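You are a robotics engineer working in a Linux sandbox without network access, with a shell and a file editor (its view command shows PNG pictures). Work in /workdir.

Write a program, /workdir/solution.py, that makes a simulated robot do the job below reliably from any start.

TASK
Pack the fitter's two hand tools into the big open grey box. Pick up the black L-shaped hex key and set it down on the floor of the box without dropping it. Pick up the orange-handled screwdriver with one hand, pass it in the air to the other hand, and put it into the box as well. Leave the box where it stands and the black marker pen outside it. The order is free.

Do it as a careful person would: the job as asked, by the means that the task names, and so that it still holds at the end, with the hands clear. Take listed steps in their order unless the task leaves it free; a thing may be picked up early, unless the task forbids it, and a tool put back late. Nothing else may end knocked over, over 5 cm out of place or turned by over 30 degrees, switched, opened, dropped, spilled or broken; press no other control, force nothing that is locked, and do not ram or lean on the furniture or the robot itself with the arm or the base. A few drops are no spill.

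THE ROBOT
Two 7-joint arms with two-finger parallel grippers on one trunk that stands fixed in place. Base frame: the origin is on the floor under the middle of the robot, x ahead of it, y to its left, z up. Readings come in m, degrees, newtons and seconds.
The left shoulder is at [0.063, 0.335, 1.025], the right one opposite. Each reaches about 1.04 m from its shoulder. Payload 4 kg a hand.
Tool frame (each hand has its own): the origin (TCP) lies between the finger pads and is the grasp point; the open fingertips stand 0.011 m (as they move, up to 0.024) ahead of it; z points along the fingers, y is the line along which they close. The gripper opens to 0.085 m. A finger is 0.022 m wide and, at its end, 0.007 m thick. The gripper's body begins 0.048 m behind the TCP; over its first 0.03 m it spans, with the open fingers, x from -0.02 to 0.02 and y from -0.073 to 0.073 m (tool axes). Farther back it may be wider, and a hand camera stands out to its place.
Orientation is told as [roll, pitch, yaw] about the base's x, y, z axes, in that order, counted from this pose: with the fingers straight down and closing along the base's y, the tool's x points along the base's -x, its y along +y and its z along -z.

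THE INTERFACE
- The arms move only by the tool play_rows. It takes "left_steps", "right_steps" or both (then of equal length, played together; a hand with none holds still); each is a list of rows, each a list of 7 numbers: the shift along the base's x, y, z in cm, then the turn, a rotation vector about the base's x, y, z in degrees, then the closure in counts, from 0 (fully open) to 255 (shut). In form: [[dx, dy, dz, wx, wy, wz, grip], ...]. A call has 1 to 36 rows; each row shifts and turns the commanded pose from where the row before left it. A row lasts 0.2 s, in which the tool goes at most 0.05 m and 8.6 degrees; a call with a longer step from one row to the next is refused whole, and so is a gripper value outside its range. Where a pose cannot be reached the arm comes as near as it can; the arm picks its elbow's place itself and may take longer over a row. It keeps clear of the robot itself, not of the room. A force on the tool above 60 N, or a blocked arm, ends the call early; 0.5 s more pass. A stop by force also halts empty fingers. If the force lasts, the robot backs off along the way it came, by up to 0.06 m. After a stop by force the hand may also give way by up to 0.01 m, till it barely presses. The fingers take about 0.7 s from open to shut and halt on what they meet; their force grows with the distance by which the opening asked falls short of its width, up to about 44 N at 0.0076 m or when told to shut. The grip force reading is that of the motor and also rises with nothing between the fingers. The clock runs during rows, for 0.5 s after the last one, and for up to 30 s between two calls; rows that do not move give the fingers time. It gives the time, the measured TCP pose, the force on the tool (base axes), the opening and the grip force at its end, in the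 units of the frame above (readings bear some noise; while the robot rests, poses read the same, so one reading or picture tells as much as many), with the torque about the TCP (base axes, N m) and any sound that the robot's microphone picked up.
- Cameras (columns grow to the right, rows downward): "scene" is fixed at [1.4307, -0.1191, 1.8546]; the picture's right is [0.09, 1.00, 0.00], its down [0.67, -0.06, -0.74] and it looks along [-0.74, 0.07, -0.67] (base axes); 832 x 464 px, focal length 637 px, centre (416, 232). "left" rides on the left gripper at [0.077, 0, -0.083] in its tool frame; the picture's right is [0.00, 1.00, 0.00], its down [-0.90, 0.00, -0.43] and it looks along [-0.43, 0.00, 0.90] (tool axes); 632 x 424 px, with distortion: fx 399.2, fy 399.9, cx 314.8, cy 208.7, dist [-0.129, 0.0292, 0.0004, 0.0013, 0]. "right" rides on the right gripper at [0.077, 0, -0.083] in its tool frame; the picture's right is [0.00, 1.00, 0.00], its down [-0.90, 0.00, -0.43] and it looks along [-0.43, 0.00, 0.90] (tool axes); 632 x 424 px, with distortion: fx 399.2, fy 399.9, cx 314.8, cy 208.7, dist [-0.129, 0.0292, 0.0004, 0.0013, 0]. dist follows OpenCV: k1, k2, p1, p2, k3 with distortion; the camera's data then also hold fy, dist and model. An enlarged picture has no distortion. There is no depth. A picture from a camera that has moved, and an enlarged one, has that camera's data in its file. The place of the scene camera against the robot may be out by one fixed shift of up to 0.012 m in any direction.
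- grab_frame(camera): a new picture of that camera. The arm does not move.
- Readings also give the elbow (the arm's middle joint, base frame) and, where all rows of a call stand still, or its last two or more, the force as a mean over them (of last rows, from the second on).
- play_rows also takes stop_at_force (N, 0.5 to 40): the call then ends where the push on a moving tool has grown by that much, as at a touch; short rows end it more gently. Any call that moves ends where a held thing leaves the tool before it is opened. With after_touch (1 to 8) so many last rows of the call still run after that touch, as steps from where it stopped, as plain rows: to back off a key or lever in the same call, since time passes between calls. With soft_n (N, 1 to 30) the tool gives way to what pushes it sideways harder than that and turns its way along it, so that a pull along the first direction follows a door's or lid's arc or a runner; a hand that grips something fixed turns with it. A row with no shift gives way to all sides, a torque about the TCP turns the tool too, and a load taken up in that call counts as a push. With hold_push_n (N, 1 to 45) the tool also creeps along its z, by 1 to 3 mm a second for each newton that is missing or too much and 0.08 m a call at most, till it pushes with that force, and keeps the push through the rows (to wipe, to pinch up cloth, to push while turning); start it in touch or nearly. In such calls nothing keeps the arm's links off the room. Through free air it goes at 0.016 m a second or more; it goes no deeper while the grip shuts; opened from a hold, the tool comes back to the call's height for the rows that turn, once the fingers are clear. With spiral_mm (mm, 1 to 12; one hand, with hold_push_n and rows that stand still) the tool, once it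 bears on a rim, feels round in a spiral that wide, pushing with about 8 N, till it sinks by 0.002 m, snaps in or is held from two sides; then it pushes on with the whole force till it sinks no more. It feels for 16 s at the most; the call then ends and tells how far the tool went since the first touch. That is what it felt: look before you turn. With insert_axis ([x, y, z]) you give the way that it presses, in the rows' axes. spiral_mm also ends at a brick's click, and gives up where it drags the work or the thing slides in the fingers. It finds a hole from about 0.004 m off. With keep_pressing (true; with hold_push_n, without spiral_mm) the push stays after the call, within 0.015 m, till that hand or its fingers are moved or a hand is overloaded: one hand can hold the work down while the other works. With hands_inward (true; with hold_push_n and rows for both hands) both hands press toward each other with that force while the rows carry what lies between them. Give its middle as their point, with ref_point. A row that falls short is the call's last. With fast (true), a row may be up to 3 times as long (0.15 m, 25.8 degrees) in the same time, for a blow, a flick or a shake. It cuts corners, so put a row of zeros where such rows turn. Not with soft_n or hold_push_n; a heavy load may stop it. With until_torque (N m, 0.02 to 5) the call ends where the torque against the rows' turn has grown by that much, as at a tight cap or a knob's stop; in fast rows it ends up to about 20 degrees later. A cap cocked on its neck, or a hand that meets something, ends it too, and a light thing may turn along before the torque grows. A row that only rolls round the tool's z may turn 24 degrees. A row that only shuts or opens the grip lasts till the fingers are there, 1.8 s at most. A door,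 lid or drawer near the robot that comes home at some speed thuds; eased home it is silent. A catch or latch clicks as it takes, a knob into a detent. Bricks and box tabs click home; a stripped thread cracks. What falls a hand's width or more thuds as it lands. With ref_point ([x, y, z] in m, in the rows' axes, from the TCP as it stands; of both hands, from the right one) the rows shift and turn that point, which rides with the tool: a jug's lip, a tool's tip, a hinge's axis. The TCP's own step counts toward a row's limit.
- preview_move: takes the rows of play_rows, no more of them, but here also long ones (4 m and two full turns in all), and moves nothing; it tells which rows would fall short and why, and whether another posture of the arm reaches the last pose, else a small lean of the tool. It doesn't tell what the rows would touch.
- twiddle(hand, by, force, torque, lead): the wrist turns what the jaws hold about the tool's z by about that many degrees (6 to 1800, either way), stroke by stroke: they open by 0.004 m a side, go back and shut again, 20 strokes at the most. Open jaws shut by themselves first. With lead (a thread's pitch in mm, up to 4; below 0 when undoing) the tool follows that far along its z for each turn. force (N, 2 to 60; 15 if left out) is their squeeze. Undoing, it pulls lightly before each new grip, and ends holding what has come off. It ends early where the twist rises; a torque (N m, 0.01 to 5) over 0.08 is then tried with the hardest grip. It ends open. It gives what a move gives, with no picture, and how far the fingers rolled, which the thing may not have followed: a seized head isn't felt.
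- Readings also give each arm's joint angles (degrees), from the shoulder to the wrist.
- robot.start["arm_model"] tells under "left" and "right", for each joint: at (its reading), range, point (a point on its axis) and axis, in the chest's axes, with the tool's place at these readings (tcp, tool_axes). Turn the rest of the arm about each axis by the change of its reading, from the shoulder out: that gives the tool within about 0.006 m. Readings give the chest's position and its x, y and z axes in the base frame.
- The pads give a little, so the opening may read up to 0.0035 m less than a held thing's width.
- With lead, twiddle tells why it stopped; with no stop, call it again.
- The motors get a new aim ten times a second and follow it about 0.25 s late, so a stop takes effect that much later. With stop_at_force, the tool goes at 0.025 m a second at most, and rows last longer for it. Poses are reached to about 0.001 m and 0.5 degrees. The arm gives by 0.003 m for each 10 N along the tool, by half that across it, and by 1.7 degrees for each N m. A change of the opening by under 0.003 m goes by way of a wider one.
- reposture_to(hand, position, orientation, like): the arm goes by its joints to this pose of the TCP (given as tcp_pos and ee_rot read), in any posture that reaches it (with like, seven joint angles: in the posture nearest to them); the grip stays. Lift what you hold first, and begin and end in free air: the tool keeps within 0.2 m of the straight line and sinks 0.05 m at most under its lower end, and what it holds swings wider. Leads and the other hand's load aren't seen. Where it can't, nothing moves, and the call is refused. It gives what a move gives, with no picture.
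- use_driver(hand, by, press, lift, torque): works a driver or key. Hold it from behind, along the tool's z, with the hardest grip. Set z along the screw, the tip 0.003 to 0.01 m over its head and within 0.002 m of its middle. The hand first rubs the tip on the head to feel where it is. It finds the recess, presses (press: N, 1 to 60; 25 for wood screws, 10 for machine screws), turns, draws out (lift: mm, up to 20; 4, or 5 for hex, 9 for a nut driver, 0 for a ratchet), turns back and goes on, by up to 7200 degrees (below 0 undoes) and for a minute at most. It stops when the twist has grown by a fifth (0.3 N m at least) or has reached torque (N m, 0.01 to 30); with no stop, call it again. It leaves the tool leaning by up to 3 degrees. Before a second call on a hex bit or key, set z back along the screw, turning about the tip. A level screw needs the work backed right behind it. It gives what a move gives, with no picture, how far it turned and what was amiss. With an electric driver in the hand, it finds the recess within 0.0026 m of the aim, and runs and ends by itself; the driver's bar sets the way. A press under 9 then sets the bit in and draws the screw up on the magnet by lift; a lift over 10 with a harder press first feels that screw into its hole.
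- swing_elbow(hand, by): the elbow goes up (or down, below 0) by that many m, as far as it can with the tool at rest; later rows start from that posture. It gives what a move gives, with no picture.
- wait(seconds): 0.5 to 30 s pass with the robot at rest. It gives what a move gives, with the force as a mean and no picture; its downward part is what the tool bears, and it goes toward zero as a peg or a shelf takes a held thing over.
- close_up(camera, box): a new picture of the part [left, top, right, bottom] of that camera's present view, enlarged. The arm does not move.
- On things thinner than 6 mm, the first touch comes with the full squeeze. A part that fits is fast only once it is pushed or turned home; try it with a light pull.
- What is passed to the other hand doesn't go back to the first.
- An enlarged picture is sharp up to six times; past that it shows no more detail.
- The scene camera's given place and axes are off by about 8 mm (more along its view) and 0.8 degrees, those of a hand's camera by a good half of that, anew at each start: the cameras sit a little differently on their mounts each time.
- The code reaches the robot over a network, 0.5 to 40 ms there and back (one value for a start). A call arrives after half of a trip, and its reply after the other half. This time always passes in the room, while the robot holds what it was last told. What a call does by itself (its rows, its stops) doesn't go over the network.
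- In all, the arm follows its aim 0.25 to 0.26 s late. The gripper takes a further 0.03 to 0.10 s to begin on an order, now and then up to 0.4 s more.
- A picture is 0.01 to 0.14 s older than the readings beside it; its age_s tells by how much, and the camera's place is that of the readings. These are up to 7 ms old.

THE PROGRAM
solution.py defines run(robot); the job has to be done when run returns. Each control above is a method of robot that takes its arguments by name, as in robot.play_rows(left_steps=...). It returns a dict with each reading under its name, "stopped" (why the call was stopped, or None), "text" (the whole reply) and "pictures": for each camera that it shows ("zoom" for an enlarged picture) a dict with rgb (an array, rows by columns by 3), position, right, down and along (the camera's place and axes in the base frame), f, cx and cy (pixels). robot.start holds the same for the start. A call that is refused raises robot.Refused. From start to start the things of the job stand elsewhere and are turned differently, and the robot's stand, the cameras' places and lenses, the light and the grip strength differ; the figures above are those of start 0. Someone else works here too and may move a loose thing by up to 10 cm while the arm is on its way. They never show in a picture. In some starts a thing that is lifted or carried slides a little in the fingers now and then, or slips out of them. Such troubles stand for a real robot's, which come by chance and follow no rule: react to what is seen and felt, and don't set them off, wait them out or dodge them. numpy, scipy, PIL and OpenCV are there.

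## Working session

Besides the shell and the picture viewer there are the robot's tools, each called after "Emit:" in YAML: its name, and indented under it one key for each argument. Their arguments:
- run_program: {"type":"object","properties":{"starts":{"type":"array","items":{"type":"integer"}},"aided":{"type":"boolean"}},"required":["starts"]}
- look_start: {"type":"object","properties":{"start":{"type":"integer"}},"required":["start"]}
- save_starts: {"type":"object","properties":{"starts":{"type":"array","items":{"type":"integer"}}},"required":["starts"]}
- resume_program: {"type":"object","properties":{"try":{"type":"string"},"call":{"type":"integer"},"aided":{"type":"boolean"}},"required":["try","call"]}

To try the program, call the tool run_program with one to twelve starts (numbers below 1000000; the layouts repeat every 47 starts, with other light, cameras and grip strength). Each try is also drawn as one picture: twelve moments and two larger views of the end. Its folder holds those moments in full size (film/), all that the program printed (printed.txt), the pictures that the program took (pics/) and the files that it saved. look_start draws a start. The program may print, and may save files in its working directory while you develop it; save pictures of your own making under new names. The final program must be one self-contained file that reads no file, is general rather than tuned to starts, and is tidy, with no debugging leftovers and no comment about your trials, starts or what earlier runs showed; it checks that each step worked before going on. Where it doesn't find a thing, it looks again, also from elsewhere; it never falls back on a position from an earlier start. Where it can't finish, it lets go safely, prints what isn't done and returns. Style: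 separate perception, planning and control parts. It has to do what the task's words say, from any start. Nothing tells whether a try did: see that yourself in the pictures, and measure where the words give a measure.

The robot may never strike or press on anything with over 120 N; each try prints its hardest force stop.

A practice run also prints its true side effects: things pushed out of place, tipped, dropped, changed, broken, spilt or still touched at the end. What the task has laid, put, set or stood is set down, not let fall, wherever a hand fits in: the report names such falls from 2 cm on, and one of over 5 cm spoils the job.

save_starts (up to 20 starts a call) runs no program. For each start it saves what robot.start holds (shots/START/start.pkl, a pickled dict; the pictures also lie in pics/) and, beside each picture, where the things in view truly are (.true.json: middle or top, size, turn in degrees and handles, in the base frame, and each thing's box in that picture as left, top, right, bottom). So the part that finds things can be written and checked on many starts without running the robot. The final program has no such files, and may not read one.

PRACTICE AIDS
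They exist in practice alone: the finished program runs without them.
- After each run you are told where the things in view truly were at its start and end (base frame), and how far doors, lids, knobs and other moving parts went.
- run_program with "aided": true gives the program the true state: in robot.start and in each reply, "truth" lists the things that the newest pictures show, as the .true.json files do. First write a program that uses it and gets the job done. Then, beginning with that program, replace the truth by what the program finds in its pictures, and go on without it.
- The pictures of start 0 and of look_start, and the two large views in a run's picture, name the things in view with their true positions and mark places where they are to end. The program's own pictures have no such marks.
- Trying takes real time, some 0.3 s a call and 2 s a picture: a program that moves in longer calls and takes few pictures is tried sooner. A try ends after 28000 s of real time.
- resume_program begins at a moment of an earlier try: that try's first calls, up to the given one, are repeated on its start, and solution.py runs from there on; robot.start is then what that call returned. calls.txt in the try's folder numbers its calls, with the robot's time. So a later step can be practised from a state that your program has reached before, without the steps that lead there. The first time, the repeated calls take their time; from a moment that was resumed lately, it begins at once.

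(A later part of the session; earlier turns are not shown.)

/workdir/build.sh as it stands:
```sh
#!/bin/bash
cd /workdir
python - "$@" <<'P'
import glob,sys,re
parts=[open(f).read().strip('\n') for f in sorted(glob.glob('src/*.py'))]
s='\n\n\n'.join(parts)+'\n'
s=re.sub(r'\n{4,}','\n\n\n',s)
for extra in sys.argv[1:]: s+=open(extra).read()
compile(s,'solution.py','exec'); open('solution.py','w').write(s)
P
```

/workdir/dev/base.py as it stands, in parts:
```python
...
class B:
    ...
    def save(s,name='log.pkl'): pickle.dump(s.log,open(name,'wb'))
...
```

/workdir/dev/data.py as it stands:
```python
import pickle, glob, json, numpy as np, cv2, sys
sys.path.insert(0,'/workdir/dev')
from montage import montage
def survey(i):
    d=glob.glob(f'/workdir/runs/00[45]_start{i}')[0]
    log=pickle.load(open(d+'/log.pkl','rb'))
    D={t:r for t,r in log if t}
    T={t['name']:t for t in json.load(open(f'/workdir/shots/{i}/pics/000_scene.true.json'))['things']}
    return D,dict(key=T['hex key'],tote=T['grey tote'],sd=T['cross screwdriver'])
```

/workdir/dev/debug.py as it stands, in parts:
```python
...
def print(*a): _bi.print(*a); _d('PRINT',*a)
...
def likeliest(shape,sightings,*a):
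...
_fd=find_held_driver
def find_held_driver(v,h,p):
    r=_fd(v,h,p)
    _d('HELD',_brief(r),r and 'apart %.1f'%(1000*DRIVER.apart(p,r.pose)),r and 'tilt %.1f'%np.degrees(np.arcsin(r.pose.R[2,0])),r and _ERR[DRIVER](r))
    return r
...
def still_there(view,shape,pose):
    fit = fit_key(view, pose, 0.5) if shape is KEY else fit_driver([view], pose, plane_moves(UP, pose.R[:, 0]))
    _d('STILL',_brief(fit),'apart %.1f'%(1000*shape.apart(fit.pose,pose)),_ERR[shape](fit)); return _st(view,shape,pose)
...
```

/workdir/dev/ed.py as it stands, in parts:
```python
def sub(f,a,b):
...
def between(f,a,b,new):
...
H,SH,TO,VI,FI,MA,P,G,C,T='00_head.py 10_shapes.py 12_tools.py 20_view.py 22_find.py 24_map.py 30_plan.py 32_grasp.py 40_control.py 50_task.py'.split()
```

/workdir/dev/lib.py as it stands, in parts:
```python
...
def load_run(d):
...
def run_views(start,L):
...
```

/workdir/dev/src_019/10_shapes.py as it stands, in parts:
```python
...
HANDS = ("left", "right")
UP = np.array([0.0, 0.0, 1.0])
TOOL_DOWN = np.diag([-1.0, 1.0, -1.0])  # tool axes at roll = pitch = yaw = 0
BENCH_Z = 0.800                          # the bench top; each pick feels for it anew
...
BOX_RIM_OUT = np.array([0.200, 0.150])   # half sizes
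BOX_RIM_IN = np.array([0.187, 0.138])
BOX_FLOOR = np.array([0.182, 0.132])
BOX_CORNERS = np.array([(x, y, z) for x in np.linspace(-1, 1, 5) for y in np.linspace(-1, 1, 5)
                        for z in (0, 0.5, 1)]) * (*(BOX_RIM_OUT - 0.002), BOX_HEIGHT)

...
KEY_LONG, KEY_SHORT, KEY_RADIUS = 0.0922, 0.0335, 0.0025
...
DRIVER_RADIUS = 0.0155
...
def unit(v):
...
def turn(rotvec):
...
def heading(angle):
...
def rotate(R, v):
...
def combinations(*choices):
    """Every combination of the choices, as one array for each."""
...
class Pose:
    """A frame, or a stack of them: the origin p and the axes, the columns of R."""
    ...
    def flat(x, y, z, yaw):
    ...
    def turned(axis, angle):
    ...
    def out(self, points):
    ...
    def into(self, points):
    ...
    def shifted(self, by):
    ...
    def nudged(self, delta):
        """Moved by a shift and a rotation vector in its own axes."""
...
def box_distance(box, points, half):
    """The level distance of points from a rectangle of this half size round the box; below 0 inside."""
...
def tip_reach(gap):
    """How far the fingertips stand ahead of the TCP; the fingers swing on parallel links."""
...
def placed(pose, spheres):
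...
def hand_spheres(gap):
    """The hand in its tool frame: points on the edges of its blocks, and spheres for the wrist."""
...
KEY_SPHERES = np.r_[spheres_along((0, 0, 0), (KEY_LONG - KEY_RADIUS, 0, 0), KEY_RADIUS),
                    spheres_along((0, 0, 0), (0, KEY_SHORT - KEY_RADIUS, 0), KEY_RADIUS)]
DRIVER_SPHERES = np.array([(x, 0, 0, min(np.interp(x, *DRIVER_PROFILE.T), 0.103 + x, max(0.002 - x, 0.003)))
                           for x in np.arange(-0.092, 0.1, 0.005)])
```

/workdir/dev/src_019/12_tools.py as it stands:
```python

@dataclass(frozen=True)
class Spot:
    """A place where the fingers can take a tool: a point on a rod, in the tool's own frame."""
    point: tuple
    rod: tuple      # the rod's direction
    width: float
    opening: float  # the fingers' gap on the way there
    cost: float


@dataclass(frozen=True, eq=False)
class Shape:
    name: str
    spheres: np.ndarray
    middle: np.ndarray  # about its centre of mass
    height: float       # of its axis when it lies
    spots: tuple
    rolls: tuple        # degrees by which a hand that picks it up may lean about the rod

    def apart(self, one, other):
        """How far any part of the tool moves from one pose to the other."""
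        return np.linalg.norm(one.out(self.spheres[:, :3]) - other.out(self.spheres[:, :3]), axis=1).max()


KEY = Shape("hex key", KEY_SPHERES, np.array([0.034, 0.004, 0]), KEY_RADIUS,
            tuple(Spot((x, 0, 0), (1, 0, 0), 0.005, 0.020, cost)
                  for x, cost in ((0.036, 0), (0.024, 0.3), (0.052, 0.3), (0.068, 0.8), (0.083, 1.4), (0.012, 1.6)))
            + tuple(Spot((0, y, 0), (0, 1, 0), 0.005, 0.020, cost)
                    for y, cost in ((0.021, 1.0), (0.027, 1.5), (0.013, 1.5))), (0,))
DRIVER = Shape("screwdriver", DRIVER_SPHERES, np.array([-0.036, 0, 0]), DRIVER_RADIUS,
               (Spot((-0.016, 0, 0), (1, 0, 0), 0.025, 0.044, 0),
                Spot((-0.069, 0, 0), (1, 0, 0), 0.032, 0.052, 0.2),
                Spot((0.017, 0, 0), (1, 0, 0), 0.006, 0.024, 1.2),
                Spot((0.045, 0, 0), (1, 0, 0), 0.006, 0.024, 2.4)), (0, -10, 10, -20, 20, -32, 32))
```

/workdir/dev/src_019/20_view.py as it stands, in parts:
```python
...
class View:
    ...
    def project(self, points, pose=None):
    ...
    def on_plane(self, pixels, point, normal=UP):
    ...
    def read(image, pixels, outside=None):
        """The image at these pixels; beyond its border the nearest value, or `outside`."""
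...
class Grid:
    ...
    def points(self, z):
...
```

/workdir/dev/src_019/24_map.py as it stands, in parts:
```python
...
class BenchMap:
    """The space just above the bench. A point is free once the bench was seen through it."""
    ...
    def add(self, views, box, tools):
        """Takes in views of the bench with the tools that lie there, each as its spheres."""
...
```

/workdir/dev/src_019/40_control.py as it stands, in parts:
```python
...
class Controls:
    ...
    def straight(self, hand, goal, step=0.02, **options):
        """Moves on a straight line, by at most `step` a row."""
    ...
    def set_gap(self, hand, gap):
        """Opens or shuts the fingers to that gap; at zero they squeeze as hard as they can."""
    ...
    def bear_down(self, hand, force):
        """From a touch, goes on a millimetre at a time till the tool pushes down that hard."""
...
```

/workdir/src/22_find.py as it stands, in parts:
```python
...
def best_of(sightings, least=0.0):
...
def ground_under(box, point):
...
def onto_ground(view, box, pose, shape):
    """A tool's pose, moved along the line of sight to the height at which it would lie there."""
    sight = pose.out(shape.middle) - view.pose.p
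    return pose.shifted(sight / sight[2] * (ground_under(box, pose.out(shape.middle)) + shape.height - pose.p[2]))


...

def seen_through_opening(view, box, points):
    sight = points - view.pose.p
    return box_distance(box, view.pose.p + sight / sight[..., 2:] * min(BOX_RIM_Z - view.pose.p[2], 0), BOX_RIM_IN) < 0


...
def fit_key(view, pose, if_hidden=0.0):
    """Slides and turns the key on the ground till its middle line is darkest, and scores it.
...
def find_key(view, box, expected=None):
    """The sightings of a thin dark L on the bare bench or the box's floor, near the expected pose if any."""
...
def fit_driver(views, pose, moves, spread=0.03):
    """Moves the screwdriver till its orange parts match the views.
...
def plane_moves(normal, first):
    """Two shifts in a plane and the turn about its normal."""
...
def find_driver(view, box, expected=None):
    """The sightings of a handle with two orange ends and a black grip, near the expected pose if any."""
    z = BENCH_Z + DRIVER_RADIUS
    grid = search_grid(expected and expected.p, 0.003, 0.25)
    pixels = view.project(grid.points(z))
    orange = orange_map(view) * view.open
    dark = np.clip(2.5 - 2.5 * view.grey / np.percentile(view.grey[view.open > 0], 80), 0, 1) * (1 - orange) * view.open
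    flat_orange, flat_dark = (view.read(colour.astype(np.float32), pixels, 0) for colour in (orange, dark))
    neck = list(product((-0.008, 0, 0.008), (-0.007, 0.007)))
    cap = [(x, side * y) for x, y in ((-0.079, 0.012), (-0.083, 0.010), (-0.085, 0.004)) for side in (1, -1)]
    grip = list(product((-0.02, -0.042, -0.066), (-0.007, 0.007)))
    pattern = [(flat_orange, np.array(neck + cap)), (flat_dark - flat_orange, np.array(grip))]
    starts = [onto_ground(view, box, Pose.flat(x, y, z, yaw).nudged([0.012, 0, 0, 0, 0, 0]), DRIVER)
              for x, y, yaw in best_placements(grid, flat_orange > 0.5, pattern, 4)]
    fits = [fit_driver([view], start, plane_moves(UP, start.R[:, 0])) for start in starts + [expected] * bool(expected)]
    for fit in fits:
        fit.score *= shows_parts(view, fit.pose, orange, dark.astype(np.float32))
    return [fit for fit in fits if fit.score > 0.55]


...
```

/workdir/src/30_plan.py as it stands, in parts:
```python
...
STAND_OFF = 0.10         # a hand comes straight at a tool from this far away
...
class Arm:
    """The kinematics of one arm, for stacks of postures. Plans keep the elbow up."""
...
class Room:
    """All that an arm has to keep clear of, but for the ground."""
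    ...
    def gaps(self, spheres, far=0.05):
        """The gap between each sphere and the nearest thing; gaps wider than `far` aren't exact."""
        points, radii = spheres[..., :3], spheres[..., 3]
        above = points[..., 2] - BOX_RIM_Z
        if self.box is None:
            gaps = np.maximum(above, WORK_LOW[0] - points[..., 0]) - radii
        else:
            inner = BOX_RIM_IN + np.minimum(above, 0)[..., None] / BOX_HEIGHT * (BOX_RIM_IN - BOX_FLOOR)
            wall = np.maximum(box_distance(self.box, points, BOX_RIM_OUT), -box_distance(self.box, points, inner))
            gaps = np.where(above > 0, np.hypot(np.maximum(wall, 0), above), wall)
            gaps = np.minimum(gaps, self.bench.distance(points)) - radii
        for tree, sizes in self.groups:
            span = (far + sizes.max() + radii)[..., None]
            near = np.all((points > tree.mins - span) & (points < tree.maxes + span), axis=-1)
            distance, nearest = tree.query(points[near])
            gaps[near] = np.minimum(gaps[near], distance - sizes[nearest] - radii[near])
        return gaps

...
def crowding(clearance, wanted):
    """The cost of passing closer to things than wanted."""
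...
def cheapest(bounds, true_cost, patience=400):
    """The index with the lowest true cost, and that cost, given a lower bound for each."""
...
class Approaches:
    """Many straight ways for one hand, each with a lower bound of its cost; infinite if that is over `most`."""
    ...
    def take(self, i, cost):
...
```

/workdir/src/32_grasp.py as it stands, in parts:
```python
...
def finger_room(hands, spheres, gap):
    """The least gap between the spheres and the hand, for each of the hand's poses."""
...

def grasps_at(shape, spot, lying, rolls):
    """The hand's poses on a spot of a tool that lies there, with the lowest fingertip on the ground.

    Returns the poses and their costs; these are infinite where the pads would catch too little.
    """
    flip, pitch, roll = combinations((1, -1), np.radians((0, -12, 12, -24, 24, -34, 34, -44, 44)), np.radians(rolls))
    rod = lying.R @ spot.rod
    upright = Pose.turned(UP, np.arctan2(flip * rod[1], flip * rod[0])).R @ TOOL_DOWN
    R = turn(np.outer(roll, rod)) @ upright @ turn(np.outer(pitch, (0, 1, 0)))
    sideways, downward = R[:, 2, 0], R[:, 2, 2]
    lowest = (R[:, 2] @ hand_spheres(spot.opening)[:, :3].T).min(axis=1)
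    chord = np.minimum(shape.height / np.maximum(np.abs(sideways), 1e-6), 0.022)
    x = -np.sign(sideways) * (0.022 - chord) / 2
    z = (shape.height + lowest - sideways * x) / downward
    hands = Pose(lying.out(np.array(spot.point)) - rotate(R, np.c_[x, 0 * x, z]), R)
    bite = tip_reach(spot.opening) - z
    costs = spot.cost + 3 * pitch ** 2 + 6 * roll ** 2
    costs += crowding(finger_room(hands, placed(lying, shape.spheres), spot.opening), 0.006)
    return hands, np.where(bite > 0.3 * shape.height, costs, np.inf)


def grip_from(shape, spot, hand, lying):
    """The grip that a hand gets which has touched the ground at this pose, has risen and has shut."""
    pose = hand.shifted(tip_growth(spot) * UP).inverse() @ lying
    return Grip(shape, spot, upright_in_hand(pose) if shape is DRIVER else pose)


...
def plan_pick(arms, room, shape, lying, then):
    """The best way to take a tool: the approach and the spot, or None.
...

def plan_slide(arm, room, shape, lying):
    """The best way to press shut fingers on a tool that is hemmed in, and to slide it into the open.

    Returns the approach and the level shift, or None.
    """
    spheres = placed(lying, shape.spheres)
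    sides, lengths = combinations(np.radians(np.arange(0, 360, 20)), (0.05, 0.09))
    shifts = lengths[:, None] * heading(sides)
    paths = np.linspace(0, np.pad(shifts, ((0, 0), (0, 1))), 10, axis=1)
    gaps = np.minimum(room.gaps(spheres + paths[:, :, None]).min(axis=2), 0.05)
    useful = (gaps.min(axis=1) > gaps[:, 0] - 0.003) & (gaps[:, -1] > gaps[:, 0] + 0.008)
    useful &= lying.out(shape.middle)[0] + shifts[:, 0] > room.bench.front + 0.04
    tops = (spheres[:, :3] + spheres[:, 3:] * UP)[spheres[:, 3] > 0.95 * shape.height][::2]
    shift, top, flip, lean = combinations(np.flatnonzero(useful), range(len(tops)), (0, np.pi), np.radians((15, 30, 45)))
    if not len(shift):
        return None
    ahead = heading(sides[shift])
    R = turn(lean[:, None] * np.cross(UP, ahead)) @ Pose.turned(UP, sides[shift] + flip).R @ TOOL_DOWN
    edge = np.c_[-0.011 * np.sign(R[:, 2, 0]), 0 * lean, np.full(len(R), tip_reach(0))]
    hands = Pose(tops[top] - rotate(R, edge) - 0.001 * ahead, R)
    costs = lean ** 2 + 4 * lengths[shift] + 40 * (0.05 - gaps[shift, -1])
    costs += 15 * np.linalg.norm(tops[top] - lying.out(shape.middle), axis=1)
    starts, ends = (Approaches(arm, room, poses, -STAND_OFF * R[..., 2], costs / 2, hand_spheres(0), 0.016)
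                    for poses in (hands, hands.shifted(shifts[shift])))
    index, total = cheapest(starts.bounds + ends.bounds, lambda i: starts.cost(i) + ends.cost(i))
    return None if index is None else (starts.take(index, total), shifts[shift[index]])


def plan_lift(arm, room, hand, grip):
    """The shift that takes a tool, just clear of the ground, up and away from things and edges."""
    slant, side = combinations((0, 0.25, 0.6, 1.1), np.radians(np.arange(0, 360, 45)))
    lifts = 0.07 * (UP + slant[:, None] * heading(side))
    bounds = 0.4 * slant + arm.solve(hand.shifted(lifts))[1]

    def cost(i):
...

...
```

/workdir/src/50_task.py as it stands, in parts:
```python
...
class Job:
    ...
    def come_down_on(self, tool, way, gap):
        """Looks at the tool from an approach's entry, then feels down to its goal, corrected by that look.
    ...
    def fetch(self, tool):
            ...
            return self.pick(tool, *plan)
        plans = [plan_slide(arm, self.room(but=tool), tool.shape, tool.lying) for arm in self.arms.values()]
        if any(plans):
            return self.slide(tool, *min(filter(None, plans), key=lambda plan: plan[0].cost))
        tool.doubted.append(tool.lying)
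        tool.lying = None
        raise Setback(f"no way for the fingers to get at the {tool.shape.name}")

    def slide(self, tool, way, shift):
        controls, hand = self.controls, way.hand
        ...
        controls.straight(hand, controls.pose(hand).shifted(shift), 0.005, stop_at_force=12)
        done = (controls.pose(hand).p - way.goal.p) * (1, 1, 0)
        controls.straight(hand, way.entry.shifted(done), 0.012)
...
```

```bash
cd /workdir && python - <<'E'
import pickle,glob,numpy as np
o=[]
for d in sorted(glob.glob('runs/0[012]*')):
    try: s,L=pickle.load(open(d+'/log.pkl','rb'))
    except Exception: continue
    t=[[x for x in (r.get('truth') or []) if 'screwdriver' in x['name']] for n,k,r,st in L]
    t=[x[0] for x in t if x]
    if t: o.append((t[-1].get('tilt'),t[-1]['centre'][2],t[-1].get('foot_top_z'),t[-1]['handles'][0][2] if t[-1].get('handles') else None,t[-1]['size']))
for x in sorted(o,key=lambda x:x[0] or 0): print(x)
E
```

```text
(0, 0.815, [0.8, 0.831], 0.815, [0.204, 0.034, 0.031])
(0, 0.815, [0.8, 0.831], 0.815, [0.204, 0.034, 0.031])
(0, 0.815, [0.8, 0.831], 0.815, [0.204, 0.034, 0.031])
(22, 0.819, [0.798, 0.84], 0.819, [0.204, 0.034, 0.031])
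(79, 0.817, [0.791, 0.842], 0.82, [0.204, 0.034, 0.031])
(79, 0.817, [0.791, 0.842], 0.82, [0.204, 0.034, 0.031])
(79, 0.817, [0.791, 0.842], 0.82, [0.204, 0.034, 0.031])
(79, 0.817, [0.791, 0.842], 0.82, [0.204, 0.034, 0.031])
(79, 0.817, [0.791, 0.842], 0.82, [0.204, 0.034, 0.031])
(79, 0.817, [0.791, 0.842], 0.82, [0.204, 0.034, 0.031])
(79, 0.817, [0.791, 0.842], 0.82, [0.204, 0.034, 0.031])
(79, 0.817, [0.791, 0.842], 0.82, [0.204, 0.034, 0.031])
(79, 0.817, [0.791, 0.842], 0.82, [0.204, 0.034, 0.031])
(79, 0.817, [0.791, 0.842], 0.82, [0.204, 0.034, 0.031])
(79, 0.817, [0.791, 0.842], 0.82, [0.204, 0.034, 0.031])
(79, 0.817, [0.791, 0.842], 0.82, [0.204, 0.034, 0.031])
(79, 0.817, [0.791, 0.842], 0.82, [0.204, 0.034, 0.031])
(79, 0.817, [0.791, 0.842], 0.82, [0.204, 0.034, 0.031])
(79, 0.817, [0.791, 0.842], 0.82, [0.204, 0.034, 0.031])
(79, 0.817, [0.791, 0.842], 0.82, [0.204, 0.034, 0.031])
(79, 0.817, [0.791, 0.842], 0.82, [0.204, 0.034, 0.031])
(79, 0.817, [0.791, 0.842], 0.82, [0.204, 0.034, 0.031])
(79, 0.817, [0.791, 0.842], 0.82, [0.204, 0.034, 0.031])
(79, 0.817, [0.791, 0.842], 0.82, [0.204, 0.034, 0.031])
(79, 0.817, [0.791, 0.842], 0.82, [0.204, 0.034, 0.031])
(79, 0.817, [0.791, 0.842], 0.82, [0.204, 0.034, 0.031])
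(79, 0.817, [0.791, 0.842], 0.82, [0.204, 0.034, 0.031])
(79, 0.817, [0.791, 0.842], 0.82, [0.204, 0.034, 0.031])
(101, 0.816, [0.79, 0.843], 0.82, [0.204, 0.034, 0.031])
(101, 0.816, [0.79, 0.843], 0.82, [0.204, 0.034, 0.031])
(101, 0.816, [0.79, 0.843], 0.82, [0.204, 0.034, 0.031])
(101, 0.816, [0.79, 0.843], 0.82, [0.204, 0.034, 0.031])
(101, 0.816, [0.79, 0.843], 0.82, [0.204, 0.034, 0.031])
(101, 0.816, [0.79, 0.843], 0.82, [0.204, 0.034, 0.031])
(101, 0.816, [0.79, 0.843], 0.82, [0.204, 0.034, 0.031])
(101, 0.816, [0.79, 0.843], 0.82, [0.204, 0.034, 0.031])
(101, 0.816, [0.79, 0.843], 0.82, [0.204, 0.034, 0.031])
(101, 0.816, [0.79, 0.843], 0.82, [0.204, 0.034, 0.031])
(101, 0.816, [0.79, 0.843], 0.82, [0.204, 0.034, 0.031])
(101, 0.816, [0.79, 0.843], 0.82, [0.204, 0.034, 0.031])
(101, 0.816, [0.79, 0.843], 0.82, [0.204, 0.034, 0.031])
(101, 0.816, [0.79, 0.843], 0.82, [0.204, 0.034, 0.031])
(101, 0.816, [0.79, 0.843], 0.82, [0.204, 0.034, 0.031])
(101, 0.816, [0.79, 0.843], 0.82, [0.204, 0.034, 0.031])
(101, 0.816, [0.79, 0.843], 0.82, [0.204, 0.034, 0.031])
(101, 0.816, [0.79, 0.843], 0.82, [0.204, 0.034, 0.031])
(115, 0.815, [0.784, 0.847], 0.821, [0.204, 0.034, 0.031])
(173, 0.812, [0.784, 0.839], 0.819, [0.204, 0.034, 0.031])
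```

```bash
cd /workdir && python - <<'E'
exec(open('dev/lib.py').read())
from PIL import Image
s,L=load_run('025_start24')
V=run_views(s,L)
ims=[]
for n,cam,v,st,_ in V:
    if n in (42,47,61,74):
        im=np.ascontiguousarray(v.rgb.astype(np.uint8))
        pose={42:(.6548,-.0394,-176.7),47:(.6551,-.0396,-176.8),61:(.6554,-.0344,-176.3),74:(.6504,-.0355,-174.6)}[n]
        P=Pose.flat(pose[0],pose[1],.8155,np.radians(pose[2]))
        for p in v.project(P.out(np.outer(np.linspace(-.1,.1,21),(1,0,0)))): cv2.circle(im,tuple(np.round(p).astype(int)),2,(0,255,0),-1)
        ims.append(im)
Image.fromarray(np.vstack([np.hstack(ims[:2]),np.hstack(ims[2:])])).save('/tmp/a.png')
E
```

```text
(no output)
```

View /tmp/a.png

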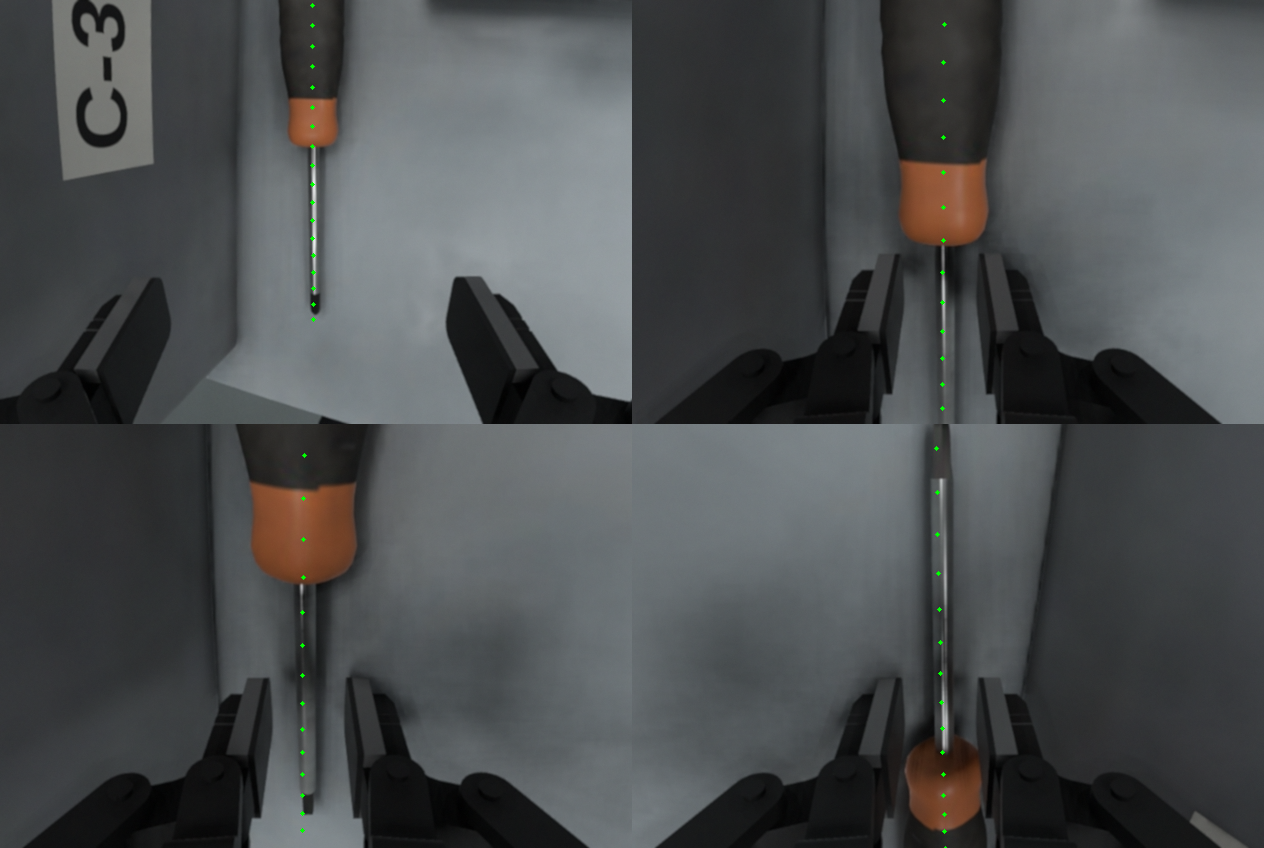

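```bash
cd /workdir && cp -r src dev/src_025 && cat dev/ed.py && grep -n "\.height\|DRIVER_RADIUS\|KEY_RADIUS\|\.rolls" src/*.py | cut -c1-170; python - <<'E'
exec(open('dev/lib.py').read())
s,L=load_run('025_start24')
V={n:v for n,cam,v,st,_ in run_views(s,L)}
print(V[42].on_plane([[237,60],[238,200],[238,335],[207,379]],np.array([0,0,.8])))
print(V[47].on_plane([[826-632,60],[827-632,300]],np.array([0,0,.8])))
import json
d=json.load(open(sorted(glob.glob('shots/*/pics/000_scene.true.json'))[0])); d=d if isinstance(d,list) else d.get('things',d)
print([t for t in d if 'tote' in t['name']])
E
```

```text
def sub(f,a,b):
    f='/workdir/src/'+f; s=open(f).read(); assert s.count(a)==1,(f,a,s.count(a)); open(f,'w').write(s.replace(a,b))
def between(f,a,b,new):
    f='/workdir/src/'+f; s=open(f).read(); assert s.count(a)==1,(a,s.count(a)); i=s.index(a); j=s.index(b,i) if b else len(s); open(f,'w').write(s[:i]+new+s[j:])
H,SH,TO,VI,FI,MA,P,G,C,T='00_head.py 10_shapes.py 12_tools.py 20_view.py 22_find.py 24_map.py 30_plan.py 32_grasp.py 40_control.py 50_task.py'.split()
src/10_shapes.py:24:KEY_LONG, KEY_SHORT, KEY_RADIUS = 0.0922, 0.0335, 0.0025
src/10_shapes.py:32:DRIVER_RADIUS = 0.0155
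src/10_shapes.py:178:KEY_SPHERES = np.r_[spheres_along((0, 0, 0), (KEY_LONG - KEY_RADIUS, 0, 0), KEY_RADIUS),
src/10_shapes.py:179:                    spheres_along((0, 0, 0), (0, KEY_SHORT - KEY_RADIUS, 0), KEY_RADIUS)]
src/12_tools.py:26:KEY = Shape("hex key", KEY_SPHERES, np.array([0.034, 0.004, 0]), KEY_RADIUS,
src/12_tools.py:31:DRIVER = Shape("screwdriver", DRIVER_SPHERES, np.array([-0.036, 0, 0]), DRIVER_RADIUS,
src/22_find.py:43:    return pose.shifted(sight / sight[2] * (ground_under(box, pose.out(shape.middle)) + shape.height - pose.p[2]))
src/22_find.py:49:    z = ground_under(box, pose.out(shape.middle)) + shape.height
src/22_find.py:138:    points = grid.points(BENCH_Z + KEY_RADIUS)
src/22_find.py:150:            start = Pose(np.array([x, y, BENCH_Z + KEY_RADIUS]), turn(yaw * UP) * (1, side, side))
src/22_find.py:272:    z = BENCH_Z + DRIVER_RADIUS
src/24_map.py:38:        self.heights = BENCH_Z + np.arange(0, CLUTTER_HEIGHT + 0.001, self.grid.step)
src/24_map.py:39:        self.free = np.zeros(self.heights.shape + self.grid.shape, bool)
src/24_map.py:47:            for layer, z in zip(self.free, self.heights):
src/24_map.py:61:        above = points[..., 2] - self.heights[-1]
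src/32_grasp.py:38:    chord = np.minimum(shape.height / np.maximum(np.abs(sideways), 1e-6), 0.022)
src/32_grasp.py:40:    z = (shape.height + lowest - sideways * x) / downward
src/32_grasp.py:45:    return hands, np.where(bite > 0.3 * shape.height, costs, np.inf)
src/32_grasp.py:75:        hands, costs = grasps_at(shape, spot, lying, shape.rolls)
src/32_grasp.py:99:    tops = (spheres[:, :3] + spheres[:, 3:] * UP)[spheres[:, 3] > 0.95 * shape.height][::2]
src/32_grasp.py:143:    fall = middles[..., 2].max(axis=1) - lowest - grip.shape.height
[[0.699 0.016 0.8  ]
 [0.615 0.014 0.8  ]
 [0.519 0.014 0.8  ]
 [0.471 0.042 0.8  ]]
[[0.707 0.013 0.8  ]
 [0.615 0.014 0.8  ]]
[{'name': 'grey tote', 'centre': [0.631, 0.15, 0.89], 'size': [0.4, 0.3, 0.18], 'yaw': 0.0, 'tilt': 0, 'foot_top_z': [0.8, 0.98], 'box': [435, 203, 638, 422]}]
```

```bash
cd /workdir && cat > /tmp/e1.py <<'E'
exec(open('/workdir/dev/ed.py').read())
sub(SH,"DRIVER_RADIUS = 0.0155\n","")
sub(SH,"BOX_FLOOR = np.array([0.182, 0.132])\n","BOX_FLOOR = np.array([0.182, 0.132])\nBOX_LIP = 0.008                          # how far the rim stands out over the lower part of the wall\n")
between(TO,"@dataclass(frozen=True)\nclass Spot:",None,'''@dataclass(frozen=True)
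class Spot:
    """A place where the fingers can take a tool: a point on a rod, in the tool's own frame."""
    point: tuple
    rod: tuple      # the rod's direction
    width: float
    opening: float  # the fingers' gap on the way there
    bite: float     # how far the fingertips must reach past the point to carry the tool
    cost: float


@dataclass(frozen=True, eq=False)
class Shape:
    name: str
    spheres: np.ndarray
    middle: np.ndarray  # about its centre of mass
    height: float       # of its middle when it lies
    slope: float        # by which its x points down when it lies
    spots: tuple
    rolls: tuple        # degrees by which a hand that takes it may lean about the rod

    def lying(self, x, y, yaw, side=1, ground=BENCH_Z):
        """Its pose at rest on the ground; with a side of -1 it is turned over."""
        R = turn(yaw * UP) @ turn((0, self.slope, 0)) * (1, side, side)
        return Pose(np.array([x, y, ground + self.height - R[2] @ self.middle]), R)

    def apart(self, one, other):
        """How far any part of the tool moves from one pose to the other."""
        return np.linalg.norm(one.out(self.spheres[:, :3]) - other.out(self.spheres[:, :3]), axis=1).max()


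KEY_SPOTS = (*(Spot((x, 0, 0), (1, 0, 0), 0.005, 0.020, 0.0008, cost)
               for x, cost in ((0.036, 0), (0.024, 0.3), (0.052, 0.3), (0.068, 0.8), (0.083, 1.4), (0.012, 1.6))),
             *(Spot((0, y, 0), (0, 1, 0), 0.005, 0.020, 0.0008, cost)
               for y, cost in ((0.021, 1.0), (0.027, 1.5), (0.013, 1.5))))
DRIVER_SPOTS = (Spot((-0.016, 0, 0), (1, 0, 0), 0.025, 0.044, 0.005, 0),     # neck
                Spot((-0.069, 0, 0), (1, 0, 0), 0.032, 0.052, 0.005, 0.2),   # grip
                Spot((0.017, 0, 0), (1, 0, 0), 0.006, 0.018, 0.008, 1.2),    # shaft
                Spot((0.045, 0, 0), (1, 0, 0), 0.006, 0.018, 0.008, 2.4))
KEY = Shape("hex key", KEY_SPHERES, np.array([0.034, 0.004, 0]), KEY_RADIUS, 0.0, KEY_SPOTS, (0,))
DRIVER = Shape("screwdriver", DRIVER_SPHERES, np.array([-0.036, 0, 0]), 0.0143, 0.061, DRIVER_SPOTS,
               (0, -8, 8, -14, 14, -20, 20, -28, 28, -36, 36))
''')
between(FI,"    sight = pose.out(shape.middle) - view.pose.p\n","def seen_through_opening",'''    middle = pose.out(shape.middle)
    sight = middle - view.pose.p
    return pose.shifted(sight / sight[2] * (ground_under(box, middle) + shape.height - middle[2]))


def laid_flat(box, pose, shape):
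    """How a tool would lie if it came straight down from this pose."""
    side = -1 if pose.R[2, 2] < 0 else 1
    return shape.lying(*pose.p[:2], pose.yaw, side, ground_under(box, pose.out(shape.middle)))


''')
sub(FI,'''            start = Pose(np.array([x, y, BENCH_Z + KEY_RADIUS]), turn(yaw * UP) * (1, side, side))
            fits.append(fit_key(view, onto_ground(view, box, start, KEY)))
''','''            fits.append(fit_key(view, onto_ground(view, box, KEY.lying(x, y, yaw, side), KEY)))
''')
sub(FI,"    z = BENCH_Z + DRIVER_RADIUS\n","")
sub(FI,"    pixels = view.project(grid.points(z))\n","    pixels = view.project(grid.points(BENCH_Z + DRIVER.height))\n")
sub(FI,"Pose.flat(x, y, z, yaw).nudged([0.012, 0, 0, 0, 0, 0]), DRIVER)","DRIVER.lying(x, y, yaw).shifted(0.012 * heading(yaw)), DRIVER)")
sub(FI,"fits = [fit_driver([view], start, plane_moves(UP, start.R[:, 0])) for start","fits = [fit_lying_driver(view, start) for start")
sub(FI,"else fit_driver([view], pose, plane_moves(UP, pose.R[:, 0]))","else fit_lying_driver(view, pose)")
sub(FI,"def find_held_driver(",'''def fit_lying_driver(view, pose):
    return fit_driver([view], pose, plane_moves(UP, heading(pose.yaw)))


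def find_held_driver(''')
sub(P,'''            wall = np.maximum(box_distance(self.box, points, BOX_RIM_OUT), -box_distance(self.box, points, inner))
''','''            outer = BOX_RIM_OUT - np.interp(above, (-0.08, -0.06), (BOX_LIP, 0))[..., None]
            wall = np.maximum(box_distance(self.box, points, outer), -box_distance(self.box, points, inner))
''')
between(G,"def grasps_at(","def grip_from",'''def grasps_at(shape, spot, lying, rolls, slack=0.0):
    """The hand's poses on a spot of a tool that lies there, with the lowest fingertip on the ground.

    Returns the poses and their costs; these are infinite where the bite falls short by over `slack`.
    """
    flip, pitch, roll = combinations((1, -1), np.radians((0, -12, 12, -24, 24, -34, 34, -44, 44)), np.radians(rolls))
    rod = unit(lying.R @ spot.rod * (1, 1, 0))
    upright = Pose.turned(UP, np.arctan2(flip * rod[1], flip * rod[0])).R @ TOOL_DOWN
    R = turn(np.outer(roll, rod)) @ upright @ turn(np.outer(pitch, (0, 1, 0)))
    sideways, downward = R[:, 2, 0], R[:, 2, 2]
    height = shape.height + lying.R[2] @ (spot.point - shape.middle)
    lowest = (R[:, 2] @ hand_spheres(spot.opening)[:, :3].T).min(axis=1)
    chord = np.minimum(height / np.maximum(np.abs(sideways), 1e-6), 0.022)
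    x = -np.sign(sideways) * (0.022 - chord) / 2
    z = (height + lowest - sideways * x) / downward
    hands = Pose(lying.out(np.array(spot.point)) - rotate(R, np.c_[x, 0 * x, z]), R)
    lack = spot.bite - (tip_reach(spot.opening) - z)
    costs = spot.cost + 3 * pitch ** 2 + 6 * roll ** 2 + 300 * np.maximum(lack, 0)
    costs += crowding(finger_room(hands, placed(lying, shape.spheres), spot.opening), 0.006)
    return hands, np.where(lack < slack, costs, np.inf)


''')
between(G,"def plan_slide(","def plan_lift",'''def ways_out(room, shape, lying):
    """The level shifts that take a tool that is hemmed in into the open, and their costs."""
    spheres = placed(lying, shape.spheres)
    sides, lengths = combinations(np.radians(np.arange(0, 360, 20)), (0.05, 0.09))
    shifts = lengths[:, None] * heading(sides)
    paths = np.linspace(0, np.pad(shifts, ((0, 0), (0, 1))), 10, axis=1)
    gaps = np.minimum(room.gaps(spheres + paths[:, :, None]), 0.05)
    least = gaps.min(axis=2)
    freedom = (least + np.average(gaps, axis=2, weights=spheres[:, 3])) / 2
    useful = (least.min(axis=1) > np.minimum(least[:, 0] - 0.003, 0.02)) & (freedom[:, -1] > freedom[:, 0] + 0.006)
    useful &= lying.out(shape.middle)[0] + shifts[:, 0] > room.bench.front + 0.04
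    return shifts[useful], (4 * lengths + 40 * (0.05 - freedom[:, -1]))[useful]


def sliding_holds(shape, lying, shifts):
    """Yields the fingers' gap, poses of the hand, the index of the shift that each is for, and their costs.

    The flat key is pressed down with shut fingers; the round screwdriver is pinched, if only lightly.
    """
    if shape is KEY:
        tops = lying.out(shape.spheres[::2, :3]) + KEY_RADIUS * UP
        which, top, flip, lean = combinations(range(len(shifts)), range(len(tops)), (0, np.pi), np.radians((15, 30, 45)))
        ahead = unit(shifts[which])
        upright = Pose.turned(UP, np.arctan2(ahead[:, 1], ahead[:, 0]) + flip).R @ TOOL_DOWN
        R = turn(lean[:, None] * np.cross(UP, ahead)) @ upright
        edge = np.c_[-0.011 * np.sign(R[:, 2, 0]), 0 * lean, np.full(len(R), tip_reach(0))]
        hands = Pose(tops[top] - rotate(R, edge) - 0.001 * ahead, R)
        yield 0, hands, which, lean ** 2 + 15 * np.linalg.norm(tops[top] - lying.out(shape.middle), axis=1)
    else:
        for spot in shape.spots:
            hands, costs = grasps_at(shape, spot, lying, shape.rolls, slack=0.007)
            hold, which = combinations(np.flatnonzero(np.isfinite(costs)), range(len(shifts)))
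            yield spot.opening, hands[hold], which, costs[hold]


def plan_slide(arms, room, shape, lying):
    """The best way to slide a tool into the open: the approach, the fingers' gap and the shift; or None."""
    shifts, shift_costs = ways_out(room, shape, lying)
    best, lowest = None, np.inf
    for (gap, hands, which, costs), arm in product(sliding_holds(shape, lying, shifts) if len(shifts) else (), arms):
        backs, halves = -STAND_OFF * hands.R[..., 2], (costs + shift_costs[which]) / 2
        starts, ends = (Approaches(arm, room, poses, backs, halves, hand_spheres(gap), 0.016, lowest)
                        for poses in (hands, hands.shifted(shifts[which])))
        index, total = cheapest(starts.bounds + ends.bounds, lambda i: starts.cost(i) + ends.cost(i))
        if total < lowest:
            best, lowest = (starts.take(index, total), gap, shifts[which[index]]), total
    return best


''')
between(T,"        plans = [plan_slide(arm","        tool.doubted.append(tool.lying)\n        tool.lying = None",'''        plan = plan_slide(self.arms.values(), self.room(but=tool), tool.shape, tool.lying)
        if plan:
            return self.slide(tool, *plan)
''')
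between(T,"    def slide(self","        done = (controls.pose",'''    def slide(self, tool, way, gap, shift):
        """Draws the tool along the ground: pinched if the fingers come open, else pressed under them."""
        controls, hand = self.controls, way.hand
        way = self.come_down_on(tool, way, gap)
        if gap:
            controls.set_gap(hand, 0)
            controls.straight(hand, controls.pose(hand).shifted(0.002 * UP))
        else:
            controls.bear_down(hand, 6)
        controls.straight(hand, controls.pose(hand).shifted(shift), 0.005, stop_at_force=12)
        controls.set_gap(hand, gap)
''')
E
python /tmp/e1.py && sed -i 's/fit_driver(\[view\], pose, plane_moves(UP, pose.R\[:, 0\]))/fit_lying_driver(view, pose)/' dev/debug.py && sed -i 's/DRIVER_RADIUS/0.0121/' dev/lib.py && ./build.sh dev/debug.py && cat > dev/t_wall.py <<'E'
exec(open('/workdir/dev/lib.py').read())
import time,types
s,L=load_run('025_start24')
V=run_views(s,L)
box=Pose.flat(.692,.15,.8,0.)
arms=[Arm(s,h) for h in HANDS]
views=[v for n,c,v,st,_ in V if st[:1]==['survey']][:6]
D=best_of([likeliest(DRIVER,[find_driver(v,box) for v in views])]); K=likeliest(KEY,[find_key(v,box) for v in views])
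print(D.pose.p,np.degrees(D.pose.yaw),D.score)
b=BenchMap(); b.add(views,box,[placed(D.pose,DRIVER.spheres),placed(K.pose,KEY.spheres)])
room=Room(b,box)
def br(w): return '%s c%.1f lean %.0f'%(w.hand,w.cost,np.degrees(np.arccos(min(1,-w.goal.R[2,2]))))
for x,y,yaw in [(.655,-.07,180),(.655,-.06,180),(.655,-.05,180),(.655,-.04,183),(.655,-.03,180),(.62,-.02,180),(.6,-.012,180),(.586,-.008,180),(.62,-.03,0),(.62,-.02,0),(.6,-.06,-150),(.6,-.115,-90),(.6,-.115,90)]:
    l=DRIVER.lying(x,y,np.radians(yaw)); t=time.time()
    p=plan_pick(arms,room,DRIVER,l,lambda *a:0); q=None if p else plan_slide(arms,room,DRIVER,l)
    print(x,y,yaw,p and ('pick',br(p[0]),p[1].point[0]),q and ('slide',br(q[0]),q[1],q[2],'x %.3f'%l.into(q[0].goal.out(np.array([0,0,.02])))[0]),'%.1fs'%(time.time()-t))
E
python dev/t_wall.py
```

```text
[ 0.655 -0.039  0.812] -177.35764874963286 0.5092970338615688
0.655 -0.07 180 ('pick', 'right c0.2 lean 14', -0.016) None 0.1s
0.655 -0.06 180 ('pick', 'right c1.6 lean 14', -0.016) None 0.4s
0.655 -0.05 180 ('pick', 'right c3.0 lean 14', -0.016) None 0.4s
0.655 -0.04 183 None ('slide', 'right c3.6 lean 23', 0.044, array([-0.085, -0.031,  0.   ]), 'x -0.016') 1.2s
0.655 -0.03 180 None ('slide', 'right c5.2 lean 30', 0.018, array([-0.085, -0.031,  0.   ]), 'x 0.017') 1.3s
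0.62 -0.02 180 None ('slide', 'right c6.1 lean 36', 0.018, array([-0.069, -0.058,  0.   ]), 'x 0.017') 1.9s
0.6 -0.012 180 None ('slide', 'right c9.0 lean 36', 0.018, array([-0.025, -0.043,  0.   ]), 'x 0.017') 1.6s
0.586 -0.008 180 None None 1.5s
0.62 -0.03 0 None ('slide', 'right c4.0 lean 28', 0.044, array([-0.038, -0.032,  0.   ]), 'x -0.016') 1.9s
0.62 -0.02 0 None ('slide', 'right c6.8 lean 36', 0.018, array([-0.069, -0.058,  0.   ]), 'x 0.017') 1.9s
0.6 -0.06 -150 ('pick', 'left c0.6 lean 25', -0.016) None 0.2s
0.6 -0.115 -90 ('pick', 'right c0.0 lean 0', -0.016) None 0.1s
0.6 -0.115 90 ('pick', 'right c0.0 lean 0', -0.016) None 0.1s
```

Emit:
run_program:
  starts: [24,71,63,28]
  aided: true

```text
start 24: the program ran to its end; ended at 228 s after 94 calls; force stops 0; side effects: none; picture: runs/026_start24/film.png
truly, at the start (base frame, m): hex key middle [0.571, -0.299, 0.802], turned -81.0 degrees; grey tote middle [0.692, 0.15, 0.89], turned 0.0 degrees; cross screwdriver middle [0.653, -0.04, 0.815], turned -177.0 degrees
truly, at the end (base frame, m): hex key middle [0.631, 0.121, 0.806], turned -137.0 degrees; grey tote middle [0.692, 0.15, 0.89], turned 0.0 degrees; cross screwdriver middle [0.74, 0.155, 0.817], turned 47.0 degrees
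truly, parts that move: amber charger hood turns from 0 (shut) to 80 (open) degrees: -0 at the start, -0 to -0 on the way, -0 at the end; red charger probe slides from 0 (shut) to 13 (open) mm: 0 at the start, 0 to 0 on the way, 0 at the end; orange charge button slides from 0 (shut) to 3 (open) mm: -0 at the start, -0 to -0 on the way, -0 at the end; tester contact pin slides from 0 (shut) to 4 (open) mm: -0 at the start, -0 to -0 on the way, -0 at the end; red tester probe slides from 0 (shut) to 13 (open) mm: 0 at the start, 0 to 0 on the way, 0 at the end; black charge dial turns from 0 (shut) to 90 (open) degrees: 0 at the start, 0 to 0 on the way, 0 at the end; green test button slides from 0 (shut) to 3 (open) mm: -0 at the start, -0 to -0 on the way, -0 at the end; charger contact pin slides from 0 (shut) to 4 (open) mm: -0 at the start, -0 to -0 on the way, -0 at the end
The hex key is packed.
The screwdriver is packed.

start 71: the program ran to its end; ended at 240 s after 98 calls; force stops 0; side effects: none; picture: runs/026_start71/film.png
truly, at the start (base frame, m): hex key middle [0.571, -0.299, 0.802], turned -81.0 degrees; grey tote middle [0.692, 0.15, 0.89], turned 0.0 degrees; cross screwdriver middle [0.653, -0.04, 0.815], turned -177.0 degrees
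truly, at the end (base frame, m): hex key middle [0.635, 0.124, 0.806], turned -136.0 degrees; grey tote middle [0.692, 0.15, 0.89], turned 0.0 degrees; cross screwdriver middle [0.747, 0.151, 0.817], turned 33.0 degrees
truly, parts that move: amber charger hood turns from 0 (shut) to 80 (open) degrees: -0 at the start, -0 to -0 on the way, -0 at the end; red charger probe slides from 0 (shut) to 13 (open) mm: 0 at the start, 0 to 0 on the way, 0 at the end; orange charge button slides from 0 (shut) to 3 (open) mm: -0 at the start, -0 to -0 on the way, -0 at the end; black charge dial turns from 0 (shut) to 90 (open) degrees: 0 at the start, 0 to 0 on the way, 0 at the end; tester contact pin slides from 0 (shut) to 4 (open) mm: -0 at the start, -0 to -0 on the way, -0 at the end; red tester probe slides from 0 (shut) to 13 (open) mm: 0 at the start, 0 to 0 on the way, 0 at the end; green test button slides from 0 (shut) to 3 (open) mm: -0 at the start, -0 to -0 on the way, -0 at the end; charger contact pin slides from 0 (shut) to 4 (open) mm: -0 at the start, -0 to -0 on the way, -0 at the end
The hex key is packed.
The screwdriver is packed.

start 63: the program ran to its end; ended at 290 s after 113 calls; force stops 0; side effects: none; picture: runs/026_start63/film.png
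truly, at the start (base frame, m): hex key middle [0.696, -0.261, 0.802], turned 68.0 degrees; grey tote middle [0.766, 0.085, 0.89], turned 90.0 degrees; cross screwdriver middle [0.498, -0.308, 0.815], turned -84.0 degrees
truly, at the end (base frame, m): hex key middle [0.753, 0.062, 0.806], turned 45.0 degrees; grey tote middle [0.766, 0.085, 0.89], turned 90.0 degrees; cross screwdriver middle [0.723, 0.106, 0.816], turned -122.0 degrees
truly, parts that move: amber charger hood turns from 0 (shut) to 80 (open) degrees: -0 at the start, -0 to -0 on the way, -0 at the end; red charger probe slides from 0 (shut) to 13 (open) mm: 0 at the start, 0 to 0 on the way, 0 at the end; tester contact pin slides from 0 (shut) to 4 (open) mm: -0 at the start, -0 to -0 on the way, -0 at the end; orange charge button slides from 0 (shut) to 3 (open) mm: -0 at the start, -0 to -0 on the way, -0 at the end; black charge dial turns from 0 (shut) to 90 (open) degrees: 0 at the start, 0 to 0 on the way, 0 at the end; red tester probe slides from 0 (shut) to 13 (open) mm: 0 at the start, 0 to 0 on the way, 0 at the end; charger contact pin slides from 0 (shut) to 4 (open) mm: -0 at the start, -0 to -0 on the way, -0 at the end; green test button slides from 0 (shut) to 3 (open) mm: -0 at the start, -0 to -0 on the way, -0 at the end
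The hex key is packed.
The screwdriver is packed.

start 28: the program ran to its end; ended at 357 s after 135 calls; force stops 0; side effects: none; picture: runs/026_start28/film.png
truly, at the start (base frame, m): hex key middle [0.755, -0.12, 0.802], turned -102.0 degrees; grey tote middle [0.716, 0.219, 0.89], turned 9.0 degrees; cross screwdriver middle [0.633, -0.256, 0.815], turned 18.0 degrees
truly, at the end (base frame, m): hex key middle [0.701, 0.219, 0.806], turned 45.0 degrees; grey tote middle [0.716, 0.219, 0.89], turned 9.0 degrees; cross screwdriver middle [0.693, 0.271, 0.816], turned 27.0 degrees
truly, parts that move: amber charger hood turns from 0 (shut) to 80 (open) degrees: -0 at the start, -0 to -0 on the way, -0 at the end; red tester probe slides from 0 (shut) to 13 (open) mm: 0 at the start, 0 to 0 on the way, 0 at the end; orange charge button slides from 0 (shut) to 3 (open) mm: -0 at the start, -0 to -0 on the way, -0 at the end; red charger probe slides from 0 (shut) to 13 (open) mm: 0 at the start, 0 to 0 on the way, 0 at the end; black charge dial turns from 0 (shut) to 90 (open) degrees: 0 at the start, 0 to 0 on the way, 0 at the end; green test button slides from 0 (shut) to 3 (open) mm: -0 at the start, -0 to -0 on the way, -0 at the end; tester contact pin slides from 0 (shut) to 4 (open) mm: -0 at the start, -0 to -0 on the way, -0 at the end; charger contact pin slides from 0 (shut) to 4 (open) mm: -0 at the start, -0 to -0 on the way, -0 at the end
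The hex key is packed.
The screwdriver is packed.
```

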